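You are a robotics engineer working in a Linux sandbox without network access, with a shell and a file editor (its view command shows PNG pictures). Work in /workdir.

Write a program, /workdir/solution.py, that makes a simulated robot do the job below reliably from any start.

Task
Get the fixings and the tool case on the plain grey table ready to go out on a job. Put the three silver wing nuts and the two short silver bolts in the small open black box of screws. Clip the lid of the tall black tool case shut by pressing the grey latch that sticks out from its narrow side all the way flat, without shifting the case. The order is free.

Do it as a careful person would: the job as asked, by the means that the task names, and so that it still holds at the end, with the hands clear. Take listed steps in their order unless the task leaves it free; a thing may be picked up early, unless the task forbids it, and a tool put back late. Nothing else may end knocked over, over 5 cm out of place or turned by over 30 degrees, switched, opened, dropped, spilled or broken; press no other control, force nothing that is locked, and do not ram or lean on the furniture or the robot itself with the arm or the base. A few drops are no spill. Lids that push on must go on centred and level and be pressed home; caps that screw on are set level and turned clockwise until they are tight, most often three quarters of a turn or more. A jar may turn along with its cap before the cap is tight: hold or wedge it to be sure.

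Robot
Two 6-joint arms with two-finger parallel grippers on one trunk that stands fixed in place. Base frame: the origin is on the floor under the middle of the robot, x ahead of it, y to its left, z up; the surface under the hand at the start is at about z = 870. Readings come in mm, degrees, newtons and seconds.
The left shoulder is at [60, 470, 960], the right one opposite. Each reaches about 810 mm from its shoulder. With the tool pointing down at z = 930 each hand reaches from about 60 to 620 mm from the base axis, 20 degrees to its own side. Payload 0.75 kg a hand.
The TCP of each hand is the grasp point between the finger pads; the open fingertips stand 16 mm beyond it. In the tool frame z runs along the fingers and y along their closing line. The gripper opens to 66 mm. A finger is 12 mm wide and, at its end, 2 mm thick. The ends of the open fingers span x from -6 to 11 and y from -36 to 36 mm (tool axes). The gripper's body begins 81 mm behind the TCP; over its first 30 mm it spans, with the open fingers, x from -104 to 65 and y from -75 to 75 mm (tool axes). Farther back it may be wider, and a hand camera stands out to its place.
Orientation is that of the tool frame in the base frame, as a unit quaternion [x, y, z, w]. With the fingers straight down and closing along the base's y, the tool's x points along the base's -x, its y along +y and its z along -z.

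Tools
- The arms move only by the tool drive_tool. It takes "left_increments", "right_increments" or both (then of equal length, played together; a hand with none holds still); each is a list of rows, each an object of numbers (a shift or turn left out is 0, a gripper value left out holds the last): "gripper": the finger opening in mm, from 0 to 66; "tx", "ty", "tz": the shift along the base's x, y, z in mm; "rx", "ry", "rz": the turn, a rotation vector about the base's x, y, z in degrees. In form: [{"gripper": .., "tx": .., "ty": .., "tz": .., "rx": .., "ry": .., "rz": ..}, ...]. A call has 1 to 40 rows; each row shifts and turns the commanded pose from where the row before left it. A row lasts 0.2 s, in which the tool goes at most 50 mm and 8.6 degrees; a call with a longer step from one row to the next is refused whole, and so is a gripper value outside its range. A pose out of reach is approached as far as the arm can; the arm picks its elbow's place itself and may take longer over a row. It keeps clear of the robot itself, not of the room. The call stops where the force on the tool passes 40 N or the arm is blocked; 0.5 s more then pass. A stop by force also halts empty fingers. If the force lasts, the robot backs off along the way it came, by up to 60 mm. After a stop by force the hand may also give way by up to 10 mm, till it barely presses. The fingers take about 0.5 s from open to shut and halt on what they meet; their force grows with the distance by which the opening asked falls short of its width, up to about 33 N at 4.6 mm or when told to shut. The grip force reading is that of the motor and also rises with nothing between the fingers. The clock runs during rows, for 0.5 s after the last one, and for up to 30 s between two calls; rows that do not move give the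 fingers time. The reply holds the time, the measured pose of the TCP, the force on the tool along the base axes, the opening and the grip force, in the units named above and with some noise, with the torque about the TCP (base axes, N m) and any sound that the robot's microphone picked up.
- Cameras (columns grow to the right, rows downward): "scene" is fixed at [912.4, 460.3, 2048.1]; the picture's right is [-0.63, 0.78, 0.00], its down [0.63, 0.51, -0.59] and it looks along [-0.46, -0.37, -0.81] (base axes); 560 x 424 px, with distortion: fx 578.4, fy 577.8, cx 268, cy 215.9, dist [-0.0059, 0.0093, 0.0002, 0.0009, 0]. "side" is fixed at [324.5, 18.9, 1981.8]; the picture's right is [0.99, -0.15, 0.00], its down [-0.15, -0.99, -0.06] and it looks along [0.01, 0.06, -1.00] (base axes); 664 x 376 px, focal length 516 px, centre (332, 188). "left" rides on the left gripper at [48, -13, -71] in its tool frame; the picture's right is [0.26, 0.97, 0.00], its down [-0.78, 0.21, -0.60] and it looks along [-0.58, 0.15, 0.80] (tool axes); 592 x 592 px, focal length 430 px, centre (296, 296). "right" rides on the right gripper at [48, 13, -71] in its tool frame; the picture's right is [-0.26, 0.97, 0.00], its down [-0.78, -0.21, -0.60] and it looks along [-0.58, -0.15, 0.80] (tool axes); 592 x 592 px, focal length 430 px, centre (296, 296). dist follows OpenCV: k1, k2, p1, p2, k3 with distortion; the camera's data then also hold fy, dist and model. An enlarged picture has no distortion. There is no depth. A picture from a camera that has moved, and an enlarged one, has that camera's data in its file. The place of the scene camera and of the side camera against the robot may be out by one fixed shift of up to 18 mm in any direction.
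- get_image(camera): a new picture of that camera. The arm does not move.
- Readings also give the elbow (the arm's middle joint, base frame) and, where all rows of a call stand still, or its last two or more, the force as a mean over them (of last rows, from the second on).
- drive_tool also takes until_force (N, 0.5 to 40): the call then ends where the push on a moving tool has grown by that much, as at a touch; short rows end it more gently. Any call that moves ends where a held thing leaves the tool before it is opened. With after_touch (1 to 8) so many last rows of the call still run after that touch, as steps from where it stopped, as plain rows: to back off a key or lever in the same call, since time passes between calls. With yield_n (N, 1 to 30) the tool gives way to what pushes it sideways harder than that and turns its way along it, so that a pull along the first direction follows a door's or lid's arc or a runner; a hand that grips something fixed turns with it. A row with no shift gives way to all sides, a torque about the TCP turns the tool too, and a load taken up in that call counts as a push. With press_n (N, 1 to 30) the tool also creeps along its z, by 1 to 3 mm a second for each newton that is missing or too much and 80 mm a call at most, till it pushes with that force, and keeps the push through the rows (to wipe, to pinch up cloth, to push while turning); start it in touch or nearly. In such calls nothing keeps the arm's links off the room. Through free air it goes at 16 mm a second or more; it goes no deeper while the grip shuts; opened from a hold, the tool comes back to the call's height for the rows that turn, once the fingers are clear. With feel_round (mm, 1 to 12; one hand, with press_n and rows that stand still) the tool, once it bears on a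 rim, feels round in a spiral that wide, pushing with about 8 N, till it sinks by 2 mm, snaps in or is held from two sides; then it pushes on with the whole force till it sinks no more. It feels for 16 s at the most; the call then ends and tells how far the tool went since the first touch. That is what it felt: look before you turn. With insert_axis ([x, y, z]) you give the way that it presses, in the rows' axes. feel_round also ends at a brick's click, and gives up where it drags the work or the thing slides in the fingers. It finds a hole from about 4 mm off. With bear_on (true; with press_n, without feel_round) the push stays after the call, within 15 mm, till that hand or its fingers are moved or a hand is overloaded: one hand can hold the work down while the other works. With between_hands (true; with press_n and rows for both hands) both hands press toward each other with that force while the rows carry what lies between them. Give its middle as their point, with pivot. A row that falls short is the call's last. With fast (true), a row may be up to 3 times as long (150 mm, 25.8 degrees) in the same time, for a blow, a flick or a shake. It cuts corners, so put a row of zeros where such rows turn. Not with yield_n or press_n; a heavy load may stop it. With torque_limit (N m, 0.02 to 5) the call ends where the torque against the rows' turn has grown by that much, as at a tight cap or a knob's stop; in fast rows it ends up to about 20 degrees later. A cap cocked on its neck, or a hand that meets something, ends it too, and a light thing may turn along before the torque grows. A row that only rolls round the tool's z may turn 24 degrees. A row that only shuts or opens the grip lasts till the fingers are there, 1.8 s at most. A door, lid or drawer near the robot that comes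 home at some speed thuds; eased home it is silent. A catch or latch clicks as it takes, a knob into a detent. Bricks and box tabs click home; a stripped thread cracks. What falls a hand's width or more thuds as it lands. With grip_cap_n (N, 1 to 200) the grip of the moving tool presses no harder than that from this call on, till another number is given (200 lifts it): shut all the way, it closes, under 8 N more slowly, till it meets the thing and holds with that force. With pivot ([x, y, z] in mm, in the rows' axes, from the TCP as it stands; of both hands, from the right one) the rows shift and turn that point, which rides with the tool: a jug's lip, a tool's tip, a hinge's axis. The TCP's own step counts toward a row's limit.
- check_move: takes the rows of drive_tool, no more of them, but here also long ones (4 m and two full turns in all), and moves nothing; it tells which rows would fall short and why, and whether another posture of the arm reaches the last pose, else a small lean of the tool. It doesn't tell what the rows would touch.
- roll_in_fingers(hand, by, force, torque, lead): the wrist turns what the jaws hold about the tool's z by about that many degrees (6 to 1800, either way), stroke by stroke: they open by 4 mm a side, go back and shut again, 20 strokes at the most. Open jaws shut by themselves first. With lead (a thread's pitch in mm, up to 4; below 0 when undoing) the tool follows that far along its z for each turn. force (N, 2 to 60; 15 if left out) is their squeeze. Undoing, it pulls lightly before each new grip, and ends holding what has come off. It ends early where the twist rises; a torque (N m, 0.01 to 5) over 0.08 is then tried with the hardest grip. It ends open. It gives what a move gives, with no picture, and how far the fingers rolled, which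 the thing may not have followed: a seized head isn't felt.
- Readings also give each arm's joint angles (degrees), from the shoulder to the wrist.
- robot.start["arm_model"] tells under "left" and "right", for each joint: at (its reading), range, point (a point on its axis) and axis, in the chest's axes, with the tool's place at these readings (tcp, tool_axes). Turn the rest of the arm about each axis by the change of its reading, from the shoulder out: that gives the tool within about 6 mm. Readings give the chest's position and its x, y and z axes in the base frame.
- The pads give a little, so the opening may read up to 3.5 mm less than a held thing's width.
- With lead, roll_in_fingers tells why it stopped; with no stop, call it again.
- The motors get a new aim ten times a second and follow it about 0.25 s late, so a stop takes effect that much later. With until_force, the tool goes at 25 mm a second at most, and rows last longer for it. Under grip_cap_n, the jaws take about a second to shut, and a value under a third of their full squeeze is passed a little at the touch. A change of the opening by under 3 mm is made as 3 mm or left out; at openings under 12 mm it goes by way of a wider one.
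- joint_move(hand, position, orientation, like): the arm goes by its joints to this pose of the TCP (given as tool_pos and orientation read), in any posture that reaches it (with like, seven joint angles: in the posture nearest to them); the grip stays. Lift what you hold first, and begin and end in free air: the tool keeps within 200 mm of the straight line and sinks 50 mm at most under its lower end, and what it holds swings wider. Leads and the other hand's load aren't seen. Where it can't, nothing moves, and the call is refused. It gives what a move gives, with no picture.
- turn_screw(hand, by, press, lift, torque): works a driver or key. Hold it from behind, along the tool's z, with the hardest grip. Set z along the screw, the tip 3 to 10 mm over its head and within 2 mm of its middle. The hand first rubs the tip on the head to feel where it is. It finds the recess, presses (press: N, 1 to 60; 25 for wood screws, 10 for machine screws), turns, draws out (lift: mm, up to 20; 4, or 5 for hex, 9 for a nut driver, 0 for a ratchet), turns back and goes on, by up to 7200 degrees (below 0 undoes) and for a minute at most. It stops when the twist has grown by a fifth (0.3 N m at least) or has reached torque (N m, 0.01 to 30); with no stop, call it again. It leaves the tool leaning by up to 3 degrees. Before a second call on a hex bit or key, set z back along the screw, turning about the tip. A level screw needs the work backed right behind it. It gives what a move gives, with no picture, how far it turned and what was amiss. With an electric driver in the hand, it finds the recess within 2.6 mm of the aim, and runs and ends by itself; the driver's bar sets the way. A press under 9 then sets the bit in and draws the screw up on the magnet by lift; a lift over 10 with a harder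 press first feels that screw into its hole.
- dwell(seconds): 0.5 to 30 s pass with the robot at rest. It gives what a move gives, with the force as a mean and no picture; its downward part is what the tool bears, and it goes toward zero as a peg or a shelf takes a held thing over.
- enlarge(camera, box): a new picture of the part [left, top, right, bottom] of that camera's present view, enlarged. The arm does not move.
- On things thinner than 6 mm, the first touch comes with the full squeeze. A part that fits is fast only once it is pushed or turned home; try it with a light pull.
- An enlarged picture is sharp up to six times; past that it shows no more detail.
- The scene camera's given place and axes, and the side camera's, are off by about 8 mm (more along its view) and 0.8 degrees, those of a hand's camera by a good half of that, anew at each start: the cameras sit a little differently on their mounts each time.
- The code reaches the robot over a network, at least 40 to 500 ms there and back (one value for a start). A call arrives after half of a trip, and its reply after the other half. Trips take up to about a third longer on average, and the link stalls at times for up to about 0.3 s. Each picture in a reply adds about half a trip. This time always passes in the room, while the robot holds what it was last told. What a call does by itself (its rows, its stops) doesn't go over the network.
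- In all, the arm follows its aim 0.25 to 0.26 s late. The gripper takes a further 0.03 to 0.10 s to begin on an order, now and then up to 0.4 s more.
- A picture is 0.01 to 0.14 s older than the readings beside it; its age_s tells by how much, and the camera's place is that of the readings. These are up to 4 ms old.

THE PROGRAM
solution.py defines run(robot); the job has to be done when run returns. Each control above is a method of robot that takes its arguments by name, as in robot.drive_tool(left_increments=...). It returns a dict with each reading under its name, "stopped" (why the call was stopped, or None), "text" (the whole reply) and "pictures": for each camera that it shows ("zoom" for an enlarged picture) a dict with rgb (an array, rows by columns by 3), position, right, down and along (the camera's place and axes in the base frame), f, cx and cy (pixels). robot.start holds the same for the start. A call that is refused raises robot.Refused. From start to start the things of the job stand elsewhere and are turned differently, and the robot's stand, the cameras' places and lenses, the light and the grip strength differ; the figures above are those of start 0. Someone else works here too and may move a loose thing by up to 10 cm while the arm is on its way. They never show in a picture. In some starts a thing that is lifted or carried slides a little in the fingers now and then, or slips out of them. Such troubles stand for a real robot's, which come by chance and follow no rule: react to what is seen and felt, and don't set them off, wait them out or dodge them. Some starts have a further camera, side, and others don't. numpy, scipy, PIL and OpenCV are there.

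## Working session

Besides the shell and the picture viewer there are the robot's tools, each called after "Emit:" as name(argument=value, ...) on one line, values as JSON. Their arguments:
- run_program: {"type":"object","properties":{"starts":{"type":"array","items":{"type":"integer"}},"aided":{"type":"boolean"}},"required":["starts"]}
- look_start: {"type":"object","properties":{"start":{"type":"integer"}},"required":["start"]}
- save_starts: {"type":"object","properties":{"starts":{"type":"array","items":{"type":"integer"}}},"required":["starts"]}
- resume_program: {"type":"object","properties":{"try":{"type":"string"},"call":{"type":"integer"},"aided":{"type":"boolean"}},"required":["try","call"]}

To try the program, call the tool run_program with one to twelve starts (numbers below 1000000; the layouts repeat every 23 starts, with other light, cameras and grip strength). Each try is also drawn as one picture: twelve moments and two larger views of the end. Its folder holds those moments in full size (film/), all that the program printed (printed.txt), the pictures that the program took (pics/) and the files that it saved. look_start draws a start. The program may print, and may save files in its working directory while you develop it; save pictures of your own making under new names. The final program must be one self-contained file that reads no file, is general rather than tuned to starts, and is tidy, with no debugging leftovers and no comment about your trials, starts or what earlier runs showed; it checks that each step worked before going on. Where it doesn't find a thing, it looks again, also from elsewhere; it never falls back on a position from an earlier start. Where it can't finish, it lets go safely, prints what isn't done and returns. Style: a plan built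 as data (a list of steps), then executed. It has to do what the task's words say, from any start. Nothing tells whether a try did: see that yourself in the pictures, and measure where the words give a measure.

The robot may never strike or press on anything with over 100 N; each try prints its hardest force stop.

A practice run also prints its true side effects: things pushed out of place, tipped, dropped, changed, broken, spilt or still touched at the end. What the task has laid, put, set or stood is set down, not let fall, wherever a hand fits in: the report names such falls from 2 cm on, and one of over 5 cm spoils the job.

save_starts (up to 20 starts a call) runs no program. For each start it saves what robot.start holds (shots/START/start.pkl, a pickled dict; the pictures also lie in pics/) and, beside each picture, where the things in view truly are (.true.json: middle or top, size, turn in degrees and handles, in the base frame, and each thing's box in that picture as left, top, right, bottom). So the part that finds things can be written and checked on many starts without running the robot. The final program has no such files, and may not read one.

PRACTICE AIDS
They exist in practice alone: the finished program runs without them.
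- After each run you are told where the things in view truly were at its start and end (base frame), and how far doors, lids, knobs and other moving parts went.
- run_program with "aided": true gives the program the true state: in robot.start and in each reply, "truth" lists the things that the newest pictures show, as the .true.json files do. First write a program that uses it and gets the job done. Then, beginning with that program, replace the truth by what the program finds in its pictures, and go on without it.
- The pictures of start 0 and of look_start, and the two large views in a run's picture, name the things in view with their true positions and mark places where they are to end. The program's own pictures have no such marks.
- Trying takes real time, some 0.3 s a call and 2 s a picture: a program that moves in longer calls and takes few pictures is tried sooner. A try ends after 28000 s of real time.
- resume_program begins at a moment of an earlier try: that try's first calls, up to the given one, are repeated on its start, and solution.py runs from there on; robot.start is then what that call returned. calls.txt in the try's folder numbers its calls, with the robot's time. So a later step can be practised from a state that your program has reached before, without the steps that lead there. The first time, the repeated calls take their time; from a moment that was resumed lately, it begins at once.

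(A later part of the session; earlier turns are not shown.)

```bash
cd /workdir; ls -la . dev dev/src; cat dev/build.py; cat dev/src/10_head.py
```

```text
.:
total 40
drwxr-xr-x  8 agent agent 4096 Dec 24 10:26 .
drwxr-xr-x 22 root  root  4096 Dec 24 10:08 ..
drwxr-xr-x  3 agent agent 4096 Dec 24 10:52 dev
drwxr-xr-x  2 agent agent 4096 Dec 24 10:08 pics
drwxr-xr-x 10 agent agent 4096 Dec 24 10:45 runs
drwxr-xr-x 34 agent agent 4096 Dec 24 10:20 shots
-rw-r--r--  1 agent agent 3283 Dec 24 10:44 solution.py
drwxr-xr-x  3 agent agent 4096 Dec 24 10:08 start0
drwxr-xr-x  2 agent agent 4096 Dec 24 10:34 view

dev:
total 88
drwxr-xr-x 3 agent agent  4096 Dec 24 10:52 .
drwxr-xr-x 8 agent agent  4096 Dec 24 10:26 ..
-rw-r--r-- 1 agent agent   306 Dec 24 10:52 build.py
-rw-r--r-- 1 agent agent  1520 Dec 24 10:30 calib0.py
-rw-r--r-- 1 agent agent  3589 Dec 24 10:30 calib1.py
-rw-r--r-- 1 agent agent  3797 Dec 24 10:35 calib2.py
-rw-r--r-- 1 agent agent  1139 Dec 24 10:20 common.py
-rw-r--r-- 1 agent agent  1165 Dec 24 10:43 dead.py
-rw-r--r-- 1 agent agent  1035 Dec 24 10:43 dead2.py
-rw-r--r-- 1 agent agent  1704 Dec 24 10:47 dead3.py
-rw-r--r-- 1 agent agent   984 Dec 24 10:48 dead4.py
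-rw-r--r-- 1 agent agent  1950 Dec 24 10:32 lib0.py
-rw-r--r-- 1 agent agent  2557 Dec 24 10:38 meas.py
-rw-r--r-- 1 agent agent 24566 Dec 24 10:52 sol.py
drwxr-xr-x 2 agent agent  4096 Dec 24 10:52 src
-rw-r--r-- 1 agent agent   356 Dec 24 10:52 t_case.py
-rw-r--r-- 1 agent agent  1326 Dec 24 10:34 tips.py

dev/src:
total 44
drwxr-xr-x 2 agent agent  4096 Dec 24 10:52 .
drwxr-xr-x 3 agent agent  4096 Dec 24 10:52 ..
-rw-r--r-- 1 agent agent  5150 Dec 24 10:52 10_head.py
-rw-r--r-- 1 agent agent  1548 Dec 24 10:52 20_view.py
-rw-r--r-- 1 agent agent 10652 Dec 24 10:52 30_hand.py
-rw-r--r-- 1 agent agent  4215 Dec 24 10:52 40_calib.py
-rw-r--r-- 1 agent agent  3001 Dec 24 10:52 50_case.py
import glob,sys
src=''.join(open(f).read() for f in sorted(glob.glob('/workdir/dev/src/*.py')))
open('/workdir/dev/sol.py','w').write(src)
for extra in sys.argv[1:]:
    if extra!='final': src+='\n\n'+open('/workdir/dev/'+extra+'.py').read()
if len(sys.argv)>1: open('/workdir/solution.py','w').write(src)
"""Clip the tool case shut and put the wing nuts and the bolts in the box of screws.

Lengths are in mm and angles in radians, in the robot's base frame.  The working hand
first calibrates its own camera and joints from a round of pictures; every later place
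is measured with that camera just before it is needed.
"""
import itertools
from dataclasses import dataclass

import cv2
import numpy as np
from scipy import ndimage, optimize
from scipy.spatial.transform import Rotation

DEG = np.pi / 180
UP = np.array([0.0, 0.0, 1.0])

# The things of the job.
TABLE_HEIGHT = 870.0
PART_COUNT = 5
PART_SIZE = np.array([40.0, 14.0, 19.0])
NUT_HOLE, NUT_HUB, NUT_HUB_HEIGHT = 3.2, 6.0, 10.0
NUT_WING, NUT_WING_HEIGHT = 17.0, 18.5
BOLT_LENGTH, BOLT_HEIGHT = 34.0, 4.5
BOX_FOOT = np.array([110.0, 70.0])
BOX_RIM = np.array([96.0, 57.0])
BOX_HEIGHT, BOX_FLOOR = 52.0, 4.0
CASE_SIZE = np.array([320.0, 180.0, 400.0])
CASE_HANDLE = (np.array([0.0, 20.0, 420.0]), np.array([150.0, 30.0, 44.0]))
LATCH_PIVOT = np.array([166.0, -62.0, 200.0])
LATCH_LENGTH, LATCH_HEIGHT, LATCH_INNER, LATCH_OUTER = 69.0, 80.0, 3.0, 7.0
LATCH_WIDEST = 80 * DEG

# The robot.
FINGERTIP = np.array([3.0, 0.0, 16.0])
FINGERTIP_CORNER = 9.0
WIDE_OPEN = 66.0
JOINT_BAND = np.array([0.15, 1.0, 0.4, 0.22, 0.26, 0.15]) * DEG
SHOULDER_SAG = 0.0027 * DEG
JOINT_DOUBT = np.array([0.1, 0.7, 1.0, 1.5, 2.0, 3.0]) * DEG
MOUNT_DOUBT = np.array([0.4 * DEG] * 3 + [3.0] * 3)
LONGEST_REACH = 586.0


class Trouble(Exception):
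    """A step did not work."""


# ---------------------------------------------------------------- geometry

def turn(axis, angle):
    """Rotation matrices about the x (0), y (1) or z (2) axis."""
    angle = np.asarray(angle, float)
    i, j = (axis + 1) % 3, (axis + 2) % 3
    matrix = np.zeros(angle.shape + (3, 3))
    matrix[..., axis, axis] = 1
    matrix[..., i, i] = matrix[..., j, j] = np.cos(angle)
    matrix[..., j, i] = np.sin(angle)
    matrix[..., i, j] = -np.sin(angle)
    return matrix


def attitude(heading, tilt, lean=0.0):
    """Tool axes with the fingers tilted from straight down toward a heading, and leant aside."""
    return turn(2, heading) @ turn(1, np.pi - np.asarray(tilt)) @ turn(0, lean)


def level(angle):
    """The level unit vector at this angle from the x axis."""
    return turn(2, angle)[..., 0]


def bearing(vector):
    return np.arctan2(vector[..., 1], vector[..., 0])


def wrap(angle, period=2 * np.pi):
    return (angle + period / 2) % period - period / 2


def length(vector):
    return np.linalg.norm(vector, axis=-1)


def grid(*axes):
    """Every combination of the given values, one combination a row."""
    return np.stack(np.meshgrid(*axes, indexing="ij"), -1).reshape(-1, len(axes)).astype(float)


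@dataclass
class Block:
    """An upright cuboid."""
    centre: np.ndarray
    size: np.ndarray
    yaw: float = 0.0

    def distance(self, points):
        excess = np.abs((points - self.centre) @ turn(2, self.yaw)) - np.asarray(self.size) / 2
        return length(np.maximum(excess, 0)) + np.minimum(excess.max(-1), 0)

    def sides(self, spacing):
        """Points that tile the four upright faces, and each tile's outward area."""
        points, areas = [], []
        for axis, sign in itertools.product((0, 1), (-1, 1)):
            counts = np.ceil(np.asarray(self.size) / spacing).astype(int)
            counts[axis] = 1
            tiles = grid(*[(np.arange(n) + 0.5) / n - 0.5 for n in counts])
            tiles[:, axis] = sign / 2
            area = np.zeros_like(tiles)
            area[:, axis] = sign * np.prod(self.size) / self.size[axis] / len(tiles)
            points.append(tiles * self.size)
            areas.append(area)
        axes = turn(2, self.yaw)
        return self.centre + np.vstack(points) @ axes.T, np.vstack(areas) @ axes.T


@dataclass
class Thing:
    """Something that stands on the table: the middle of its foot and its turn."""
    foot: np.ndarray
    yaw: float

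    def at(self, offset):
        return self.foot + np.asarray(offset, float) @ turn(2, self.yaw).T

    def block(self, size):
        return Block(self.at([0, 0, size[2] / 2]), np.asarray(size, float), self.yaw)


@dataclass
class Part(Thing):
    """A wing nut or a bolt, with its long way along its yaw."""
    score: float = 0.0
    upright_nut: bool = False


@dataclass
class Case(Thing):
    """The tool case.  Its yaw points out of the narrow side that bears the latch."""
    opening: float = LATCH_WIDEST

    def on_latch(self, opening, along, outward):
        """A point in the frame of the latch, when that stands open by this angle."""
        way = self.yaw + np.pi / 2 - opening
        return self.at(LATCH_PIVOT) + along * level(way) + outward * level(way - np.pi / 2)

    def plate(self):
        middle = self.on_latch(self.opening, LATCH_LENGTH / 2, (LATCH_INNER + LATCH_OUTER) / 2)
        size = np.array([LATCH_LENGTH, LATCH_OUTER - LATCH_INNER, LATCH_HEIGHT])
        return Block(middle, size, self.yaw + np.pi / 2 - self.opening)

    def blocks(self):
        return [self.block(CASE_SIZE), Block(self.at(CASE_HANDLE[0]), CASE_HANDLE[1], self.yaw), self.plate()]
```

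```bash
cd /workdir; cat dev/src/20_view.py dev/src/30_hand.py
```

```text
# ---------------------------------------------------------------- pictures

class View:
    """A picture and the place of its camera."""

    def __init__(self, picture):
        self.rgb = picture["rgb"]
        self.grey = cv2.cvtColor(self.rgb, cv2.COLOR_RGB2GRAY).astype(np.float32)
        self.position = np.array(picture["position"], float)
        self.axes = np.array([picture["right"], picture["down"], picture["along"]], float)
        self.focal = np.array([picture["f"], picture.get("fy", picture["f"])])
        self.centre = np.array([picture["cx"], picture["cy"]])
        self.free = np.ones(self.grey.shape, np.float32)

    def project(self, points):
        seen = (points - self.position) @ self.axes.T
        pixels = seen[..., :2] / np.maximum(seen[..., 2:], 1e-3) * self.focal + self.centre
        return np.clip(pixels, -1e4, 1e4)

    def sample(self, image, points):
        """The image's values where these points show; 0 outside the picture."""
        pixels = self.project(points).astype(np.float32)
        rows = pixels if pixels.ndim == 3 else pixels.reshape(1, -1, 2)
        values = cv2.remap(image, rows, None, cv2.INTER_LINEAR, borderValue=0)
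        return values.reshape(pixels.shape[:-1] + image.shape[2:])


class HandView(View):
    """A hand camera's picture, with what is needed to correct the camera's place."""

    def __init__(self, picture, joints, opening):
        super().__init__(picture)
        self.joints, self.opening = joints, opening
        self.given = self.position, self.axes


# ---------------------------------------------------------------- the arms

def outline(xs, ys, zs, spacing=14.0):
    """Points on the surface of a cuboid."""
    points = grid(*[np.linspace(a, b, int(np.ceil((b - a) / spacing)) + 1) for a, b in (xs, ys, zs)])
    return points[((points == points.min(0)) | (points == points.max(0))).any(1)]


GRIPPER_BODY = np.vstack([
    outline((-22, 22), (-75, 75), (-95, -72), 20),
    outline((-62, 22), (-30, 30), (-135, -100), 25),
    outline((-108, -62), (-24, 24), (-135, -91), 24),
    outline((42, 66), (-24, 24), (-92, -68), 16),
])
FINGER_PROFILE = [(16, -3, 9, 2), (3, -8, 13, 7), (-10, -13, 17, 12), (-20, -17, 20, 15),
                  (-32, -21, 24, 17), (-50, -28, 29, 20), (-68, -20, 20, 20)]


def finger_points(opening):
    """Points on both fingers, in tool axes; the profile's rows hold z, both x limits and the thickness."""
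    one = np.vstack([grid(np.linspace(low, high, 3), [opening / 2, opening / 2 + thick], [z])
                     for z, low, high, thick in FINGER_PROFILE])
    return np.vstack([one, one * [1, -1, 1]])


class Hand:
    """One arm.  Its joints are heading, shoulder, elbow, forearm roll, wrist bend and spin."""

    def __init__(self, robot, side):
        self.robot, self.side = robot, side
        model = robot.start["arm_model"][side]
        points = np.array(model["point"] + [model["tcp"]])
        self.shoulder = points[1] + robot.start["chest position"]
        self.links = length(points[[3, 5, 7]] - points[[1, 3, 5]])
        self.offsets = np.zeros(6)
        self.mount_error = np.zeros(6)
        self.lag = np.zeros(6)
        self.take(robot.start)
        position, axes = self.forward(self.read_joints)
        camera = View(robot.start["pictures"][side])
        self.camera = View(robot.start["pictures"][side])
        self.mount = (camera.position - position) @ axes, camera.axes @ axes

    # Kinematics

    def skeleton(self, joints):
        """Elbow, wrist and the tool's axes."""
        heading, shoulder, elbow, roll, bend, spin = np.moveaxis(joints, -1, 0)
        upper = turn(2, heading) @ turn(1, shoulder)
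        fore = upper @ turn(1, elbow)
        at_elbow = self.shoulder + self.links[0] * upper[..., 2]
        at_wrist = at_elbow + self.links[1] * fore[..., 2]
        return at_elbow, at_wrist, fore @ turn(2, roll) @ turn(1, bend) @ turn(2, spin)

    def forward(self, joints):
        _, wrist, axes = self.skeleton(joints)
        return wrist + self.links[2] * axes[..., 2], axes

    def inverse(self, position, axes):
        """The joints for a tool pose, with the elbow up; stretched where it is out of reach."""
        upper, fore, hand = self.links
        wrist = position - hand * axes[..., 2] - self.shoulder
        elbow = np.arccos(np.clip((length(wrist) ** 2 - upper ** 2 - fore ** 2) / (2 * upper * fore), -1, 1))
        shoulder = (np.arctan2(length(wrist[..., :2]), wrist[..., 2])
                    - np.arctan2(fore * np.sin(elbow), upper + fore * np.cos(elbow)))
        rest = np.swapaxes(turn(2, bearing(wrist)) @ turn(1, shoulder + elbow), -1, -2) @ axes
        return np.stack([bearing(wrist), shoulder, elbow, np.arctan2(rest[..., 1, 2], rest[..., 0, 2]),
                         np.arccos(np.clip(rest[..., 2, 2], -1, 1)),
                         np.arctan2(rest[..., 2, 1], -rest[..., 2, 0])], -1)

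    def reach(self, joints):
        return length(self.skeleton(joints)[1] - self.shoulder)

    def comfortable(self, joints):
        """Whether the joints keep away from their limits and from singular postures."""
        low = np.array([-120, -50, 0, -125, 18, -165]) * DEG
        high = np.array([120, 78, 145, 125, 121, 165]) * DEG
        return ((joints > low) & (joints < high)).all(-1) & (self.reach(joints) < LONGEST_REACH)

    def clearance(self, joints, blocks, opening, extra=np.empty((0, 3))):
        """The least distance from the arm, and further points in tool axes, to the blocks."""
        elbow, wrist, axes = self.skeleton(joints)
        position = wrist + self.links[2] * axes[..., 2]
        hull = np.vstack([GRIPPER_BODY, finger_points(opening), extra])
        steps = np.linspace(0, 1, 9)[:, None]
        points = np.concatenate([
            position[..., None, :] + hull @ np.swapaxes(axes, -1, -2),
            wrist[..., None, :] + steps * (elbow - wrist)[..., None, :],
            wrist[..., None, :] + steps[1:4] * (position - wrist)[..., None, :]], -2)
        radii = np.r_[np.zeros(len(hull)), np.full(12, 36.0)]
        return np.min([(block.distance(points) - radii).min(-1) for block in blocks], 0)

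    # Readings

    def take(self, reply):
        self.reply = reply
        axes = Rotation.from_quat(reply[self.side + "_orientation"]).as_matrix()
        self.read_joints = self.inverse(np.array(reply[self.side + "_tool_pos"]), axes)
        self.opening = reply[self.side + "_gripper_width"]

    @property
    def joints(self):
        return self.read_joints + self.offsets

    @property
    def pose(self):
        return self.forward(self.joints)

    @property
    def tip(self):
        position, axes = self.pose
        return position + axes @ FINGERTIP

    def tip_joints(self, tip, axes):
        """The joints that bring the fingertips to this point."""
        return self.inverse(tip - axes @ FINGERTIP, axes)

    # Camera

    def camera_in_tool(self, error):
        """The camera's place and axes in the tool's frame."""
        return self.mount[0] + error[3:], self.mount[1] @ Rotation.from_rotvec(error[:3]).as_matrix().T

    def camera_pose(self, view, offsets, error):
        """Where the camera truly stood, given the joints' offsets and the mount's error."""
        (read, true), (read_axes, true_axes) = self.forward(view.joints + np.array([np.zeros(6), offsets]))
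        place = (view.given[0] - read) @ read_axes + error[3:]
        axes = view.given[1] @ read_axes @ Rotation.from_rotvec(error[:3]).as_matrix().T
        return true + true_axes @ place, axes @ true_axes.T

    def in_picture(self, points, error):
        """The pixels of points given in the tool's frame."""
        self.camera.position, self.camera.axes = self.camera_in_tool(error)
        return self.camera.project(points)

    def correct(self, view):
        """Give the view its calibrated place, and mask the fingers in it."""
        view.position, view.axes = self.camera_pose(view, self.offsets, self.mount_error)
        view.free = np.ones(view.grey.shape, np.float32)
        points = finger_points(view.opening)
        for finger in np.split(points[points[:, 2] > -60], 2):
            pixels = self.in_picture(finger, self.mount_error)
            cv2.fillConvexPoly(view.free, cv2.convexHull(np.round(pixels).astype(np.int32)), 0.0)
        view.free = cv2.erode(view.free, np.ones((9, 9), np.uint8))
        return view

    def look(self):
        picture = self.robot.get_image(camera=self.side)["pictures"][self.side]
        return self.correct(HandView(picture, self.read_joints, self.opening))

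    # Motion

    def drive(self, rows, **options):
        """Play rows; returns why they were stopped, or None."""
        for first in range(0, len(rows), 40):
            self.take(self.robot.drive_tool(**{self.side + "_increments": rows[first:first + 40]}, **options))
            if self.reply["stopped"]:
                self.lag = np.zeros(6)
                break
        return self.reply["stopped"]

    def grip(self, opening):
        self.drive([{"gripper": float(opening)}, {}])

    def rows_between(self, start, goal, step):
        """Rows that take the commanded joints from start to goal."""
        ends, ends_axes = self.forward(np.array([start, goal]))
        count = max(length(ends[1] - ends[0]) / step, np.abs(goal - start).max() / (8 * DEG), 1)
        for count in itertools.count(int(np.ceil(count))):
            places, axes = self.forward(np.linspace(start, goal, count + 1))
            turns = Rotation.from_matrix(axes[1:] @ np.swapaxes(axes[:-1], -1, -2)).as_rotvec(degrees=True)
            shifts = np.diff(places, axis=0)
            if length(shifts).max() < 45 and length(turns).max() < 8.3:
                return [dict(zip(("tx", "ty", "tz", "rx", "ry", "rz"), row))
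                        for row in np.hstack([shifts, turns]).tolist()]

    def aim(self, joints, lag):
        """The joints to command so that the arm comes to rest at the given ones."""
        aim = joints - self.offsets + lag
        aim[1] -= SHOULDER_SAG * length((self.skeleton(joints)[1] - self.shoulder)[:2])
        return aim

    def follow(self, path, step=32.0, pause=False, opening=None, **options):
        """Go through a list of joint vectors, leading each joint by its friction band."""
        expected, lag, rows = self.joints, self.lag, []
        for goal in path:
            moves = np.abs(goal - expected) > 0.05 * DEG
            new_lag = np.where(moves, np.sign(goal - expected) * JOINT_BAND, lag)
            goal = np.where(moves, goal, expected)
            start = self.aim(expected, lag)
            if pause and np.abs(new_lag - lag).max() > JOINT_BAND[2]:
                rows += self.rows_between(start, self.aim(expected, new_lag), 45.0)
                start = self.aim(expected, new_lag)
            rows += self.rows_between(start, self.aim(goal, new_lag), step) + [{}] * pause
            expected, lag = goal, new_lag
        if opening is not None:
            rows[0]["gripper"] = float(opening)
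        stopped = self.drive(rows, **options)
        if not stopped:
            self.lag = np.clip(lag + expected - self.joints, -JOINT_BAND, JOINT_BAND)
        return stopped

    def line(self, tip, axes=None, spacing=12.0):
        """Joint vectors that take the fingertips straight to a point, the tool turning to the axes."""
        start, start_axes = self.tip, self.pose[1]
        swing = Rotation.from_matrix((start_axes if axes is None else axes) @ start_axes.T).as_rotvec()
        shares = np.linspace(0, 1, int(length(tip - start) / spacing) + 2)[1:, None]
        return self.tip_joints(start + shares * (tip - start),
                               Rotation.from_rotvec(shares * swing).as_matrix() @ start_axes)

    def settle(self, tip, axes, tolerance=1.5, tries=4, **options):
        """Bring the fingertips to a point nearby, correcting until they are there."""
        for _ in range(tries):
            if length(tip - self.tip) < tolerance and np.trace(axes.T @ self.pose[1]) > 2.998:
                break
            self.follow(self.line(tip, axes), step=14.0, **options)
        return length(tip - self.tip)
```

```bash
cd /workdir; cat dev/src/40_calib.py dev/src/50_case.py dev/common.py dev/t_case.py dev/lib0.py
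```

```text
# ---------------------------------------------------------------- calibration

def matched_rays(views):
    """Features that pairs of views share: the views' numbers, and the rays in their cameras' axes."""
    sift = cv2.SIFT_create(1200, contrastThreshold=0.015)
    found = []
    for view in views:
        mask = cv2.erode(view.free, np.ones((41, 41), np.uint8)).astype(np.uint8)
        points, looks = sift.detectAndCompute(view.grey.astype(np.uint8), mask)
        pixels = np.array([point.pt for point in points]).reshape(-1, 2) - 0.25
        found.append((np.c_[(pixels - view.centre) / view.focal, np.ones(len(pixels))], looks))
    matches = []
    for (i, (rays, looks)), (j, (other_rays, other_looks)) in itertools.combinations(enumerate(found), 2):
        if min(len(rays), len(other_rays)) > 2:
            matches += [np.r_[i, j, rays[best.queryIdx], other_rays[best.trainIdx]]
                        for best, second in cv2.BFMatcher().knnMatch(looks, other_looks, k=2)
                        if best.distance < 0.7 * second.distance]
    matches = np.reshape(matches, (-1, 8))
    return matches[:, 0].astype(int), matches[:, 1].astype(int), matches[:, 2:5], matches[:, 5:]


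def fingertip_corners(opening):
    return np.array([[FINGERTIP_CORNER, sign * opening / 2, FINGERTIP[2]] for sign in (-1, 1)])


def fingertip_pixels(hand, views):
    """Where the fingertips' near corners show.  The fingers are what stays dark in every view."""
    lightest = cv2.GaussianBlur(np.sort([view.grey for view in views], 0)[-2], (0, 0), 0.7)
    corners, zoom, half, pixels = fingertip_corners(views[0].opening), 4, 50, []
    for corner in corners:
        guess = hand.in_picture(corner, np.zeros(6))
        behind = hand.in_picture(corner + [[2, 4 * np.sign(corner[1]), -12], [-10, 0, 0]], np.zeros(6)) - guess
        outward = -(behind / length(behind)[:, None]).sum(0)
        left, top = np.round(guess).astype(int) - half
        patch = cv2.resize(lightest[top:top + 2 * half, left:left + 2 * half], None, fx=zoom, fy=zoom)
        dark = patch < (np.percentile(patch, 2) + np.percentile(patch, 75)) / 2
        labels, _ = ndimage.label(dark)
        rows, columns = np.nonzero(labels == 1 + np.argmax(np.bincount(labels[dark])[1:]))
        farthest = np.argmax(columns * outward[0] + rows * outward[1])
        pixels.append((np.array([columns[farthest], rows[farthest]]) + 0.5) / zoom - 0.5 + [left, top])
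    return np.array(pixels)


def calibrate(hand, views):
    """Fit the joints' offsets and the camera's mount so that matched rays meet and the fingertips fit."""
    first, second, first_rays, second_rays = matched_rays(views)
    corners, corner_pixels = fingertip_corners(views[0].opening), fingertip_pixels(hand, views)
    doubt = np.r_[JOINT_DOUBT, MOUNT_DOUBT]

    def misses(values):
        offsets, error = np.split(values * doubt, 2)
        places, axes = map(np.array, zip(*[hand.camera_pose(view, offsets, error) for view in views]))
        a, b = np.einsum("ni,nij->nj", first_rays, axes[first]), np.einsum("ni,nij->nj", second_rays, axes[second])
        base = places[second] - places[first]
        lines = np.c_[np.einsum("nij,nj->ni", axes[second, :2], np.cross(base, a)),
                      np.einsum("nij,nj->ni", axes[first, :2], np.cross(base, b))]
        rays = views[0].focal[0] * (np.cross(base, a) * b).sum(1) / (length(lines) + 1e-9)
        return np.r_[rays, (hand.in_picture(corners, error) - corner_pixels).ravel(), values]

    values, count = np.zeros(12), len(first)
    for spread in np.geomspace(12, 0.6, 16):
        now = misses(values)
        slopes = np.array([(misses(values + 1e-3 * unit) - now) / 1e-3 for unit in np.eye(12)]).T
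        weights = np.r_[0.7 / (1 + (now[:count] / spread) ** 2) / max(spread, 1), np.full(4, 1.5), np.ones(12)]
        values = values - np.linalg.lstsq(slopes * weights[:, None], now * weights, rcond=None)[0]
    now = np.abs(misses(values))
    if (now[:count] < 1).sum() < 120 or now[count:count + 4].max() > 4:
        raise Trouble("the hand camera could not be calibrated")
    hand.offsets, hand.mount_error = np.split(values * doubt, 2)
    for view in views:
        hand.correct(view)


# ---------------------------------------------------------------- finding the case

def blackness(view, blur):
    """1 where the picture is as black as the case's sides, -1 where it is lighter, 0 on the fingers."""
    dark, light = np.percentile(view.grey[view.free > 0], [2, 85])
    margin = (dark + 0.27 * (light - dark) - cv2.GaussianBlur(view.grey, (0, 0), 0.8)) / (0.1 * (light - dark))
    return cv2.GaussianBlur(np.clip(margin, -1, 1).astype(np.float32) * view.free, (0, 0), blur)


def cover(view, image, points, areas):
    """The sum of the image over the pixels that tiles facing the camera would cover."""
    sight = view.position - points
    facing = np.maximum((sight * areas).sum(-1), 0)
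    depth = np.maximum(-sight @ view.axes[2], 20.0)
    return (view.sample(image, points) * facing * view.focal[0] ** 2 / depth ** 3).sum(-1)


def case_fit(case, views, images, spacing, with_latch):
    """How well the case's black sides, and its grey latch, explain the pictures."""
    body, plate = case.block(CASE_SIZE).sides(spacing), case.plate().sides(2.0)
    return sum(cover(view, image, *body) - 2 * with_latch * cover(view, image, *plate)
               for view, image in zip(views, images))


def refine_case(case, views, with_latch):
    for blur, spacing, reach in ((6.0, 10.0, 12.0), (2.0, 5.0, 3.0)):
        images = [blackness(view, blur) for view in views]

        def moved(step, start=case):
            foot = start.at([step[0], step[1], 0]) + (turn(2, start.yaw) - turn(2, start.yaw + step[2] / 150)) @ (
                LATCH_PIVOT * [1, 0, 0])
            return Case(foot, start.yaw + step[2] / 150, start.opening + step[3] / 50)

        if with_latch:
            case = max((Case(case.foot, case.yaw, angle) for angle in np.arange(0, 85, 4) * DEG),
                       key=lambda tried: case_fit(tried, views, images, 60.0, True))
        best = optimize.minimize(lambda step: -case_fit(moved(step, case), views, images, spacing, with_latch),
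                                 np.zeros(4), method="Nelder-Mead",
                                 options=dict(initial_simplex=reach * np.eye(5, 4, -1), xatol=0.2, fatol=5))
        case = moved(best.x, case)
    return case


def spot_case(view, table):
    """Search a fixed camera's picture for the case, anywhere within the arms' reach."""
    image = blackness(view, 3.0)
    feet = grid(np.arange(250, 800, 25), np.arange(-600, 601, 25), [table])
    found = []
    for yaw in np.arange(0, 180, 10) * DEG:
        points, areas = Case(np.zeros(3), yaw).block(CASE_SIZE).sides(35.0)
        scores = cover(view, image, feet[:, None] + points, areas)
        found.append((scores.max(), Case(feet[scores.argmax()], yaw)))
    score, case = max(found, key=lambda entry: entry[0])
    if score < 0.01 * image.size:
        raise Trouble("the tool case was not seen")
    if level(case.yaw) @ case.foot > 0:
        case.yaw = wrap(case.yaw + np.pi)
    return refine_case(case, [view], with_latch=False)
import pickle, json, glob, os, numpy as np, cv2
def load(n):
    return pickle.load(open(f'/workdir/shots/{n}/start.pkl','rb'))
def truth(n):
    seen={}
    for f in sorted(glob.glob(f'/workdir/shots/{n}/pics/*.true.json')):
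        for t in json.load(open(f))['things']:
            seen[(t['name'],tuple(t['centre']))]=t
    return list(seen.values())
def starts():
    return sorted(int(d) for d in os.listdir('/workdir/shots'))
def sheet(ims, cols, path, size=None):
    if size is None: size=(max(i.shape[1] for i in ims),max(i.shape[0] for i in ims))
    rows=(len(ims)+cols-1)//cols
    S=np.zeros((rows*size[1],cols*size[0],3),np.uint8)
    for k,i in enumerate(ims):
        s=min(size[0]/i.shape[1],size[1]/i.shape[0])
        if abs(s-1)>1e-3: i=cv2.resize(i,(int(i.shape[1]*s),int(i.shape[0]*s)),interpolation=cv2.INTER_AREA if s<1 else cv2.INTER_CUBIC)
        S[k//cols*size[1]:k//cols*size[1]+i.shape[0],k%cols*size[0]:k%cols*size[0]+i.shape[1]]=i
    cv2.imwrite(path,S[...,::-1])
def label(im,t):
    im=np.ascontiguousarray(im).copy(); cv2.putText(im,str(t),(4,18),cv2.FONT_HERSHEY_SIMPLEX,0.6,(255,255,0),2); return im
from common import *
from sol import *
import time
for n in starts():
    s=load(n); t0=time.time(); T=[t for t in truth(n) if t['name']=='black tool case'][0]
    c=spot_case(View(s['pictures']['scene']),870.)
    e=c.at(LATCH_PIVOT)-(np.array(T['centre'])+[87,162,-20])
    print(n,e.round()[:2],round(c.yaw/DEG-90,1),'%.1fs'%(time.time()-t0),end=' | ')
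import numpy as np, pickle, time, os
from scipy.spatial.transform import Rotation as Rot
LOG=[]
OUT=open('dbg.txt','w')
def say(*a): print(*a,file=OUT,flush=True)
def call(robot,name,quiet=False,**k):
    r=getattr(robot,name)(**k)
    LOG.append((name,k,r))
    if not quiet and 't' in r:
        extra=[l for l in r['text'].split('\n') if not l.startswith(('t:','left_','right_','chest','left joints','right joints','truth'))]
        say(len(LOG)-1,name,'t',r.get('t'),'pos',r.get('left_tool_pos'),'F',r.get('left_wrist_force'),'w',r.get('left_gripper_width'),r.get('left_gripper_force'),extra)
    return r
def frame(heading,tilt):
    h,t=np.radians([heading,tilt]); d=np.array([np.cos(h),np.sin(h),0]); up=np.array([0,0,1.])
    z=np.sin(t)*d-np.cos(t)*up; y=np.cross(up,d)
    return np.column_stack([np.cross(y,z),y,z])
class Hand:
    def __init__(s,robot,side='left'):
        s.robot=robot; s.side=side; s.read(robot.start); s.cp=s.p.copy(); s.cR=s.R.copy()
    def read(s,r):
        s.r=r; s.p=np.array(r[s.side+'_tool_pos']); s.R=Rot.from_quat(r[s.side+'_orientation']).as_matrix(); s.F=np.array(r[s.side+'_wrist_force'])
    def rows(s,p,R,step=40,turn=8):
        d=np.array(p)-s.cp; w=Rot.from_matrix(R@s.cR.T).as_rotvec(degrees=True)
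        n=int(max(1,np.ceil(np.linalg.norm(d)/step),np.ceil(np.linalg.norm(w)/turn)))
        s.cp=np.array(p,float); s.cR=R
        return [dict(zip(('tx','ty','tz','rx','ry','rz'),map(float,np.r_[d,w]/n))) for _ in range(n)]
    def drive(s,rows,**k):
        r=call(s.robot,'drive_tool',**{s.side+'_increments':rows},**k); s.read(r)
        if r['stopped']: s.cp=s.p.copy()
        return r
    def go(s,p,R=None,step=40,grip=None,**k):
        rows=s.rows(p,s.cR if R is None else R,step)
        if grip is not None: rows[0]['gripper']=grip
        return s.drive(rows,**k)
def thing(r,name): return [t for t in r['truth'] if t['name']==name]
def save(): pickle.dump(LOG,open('log.pkl','wb'))
```

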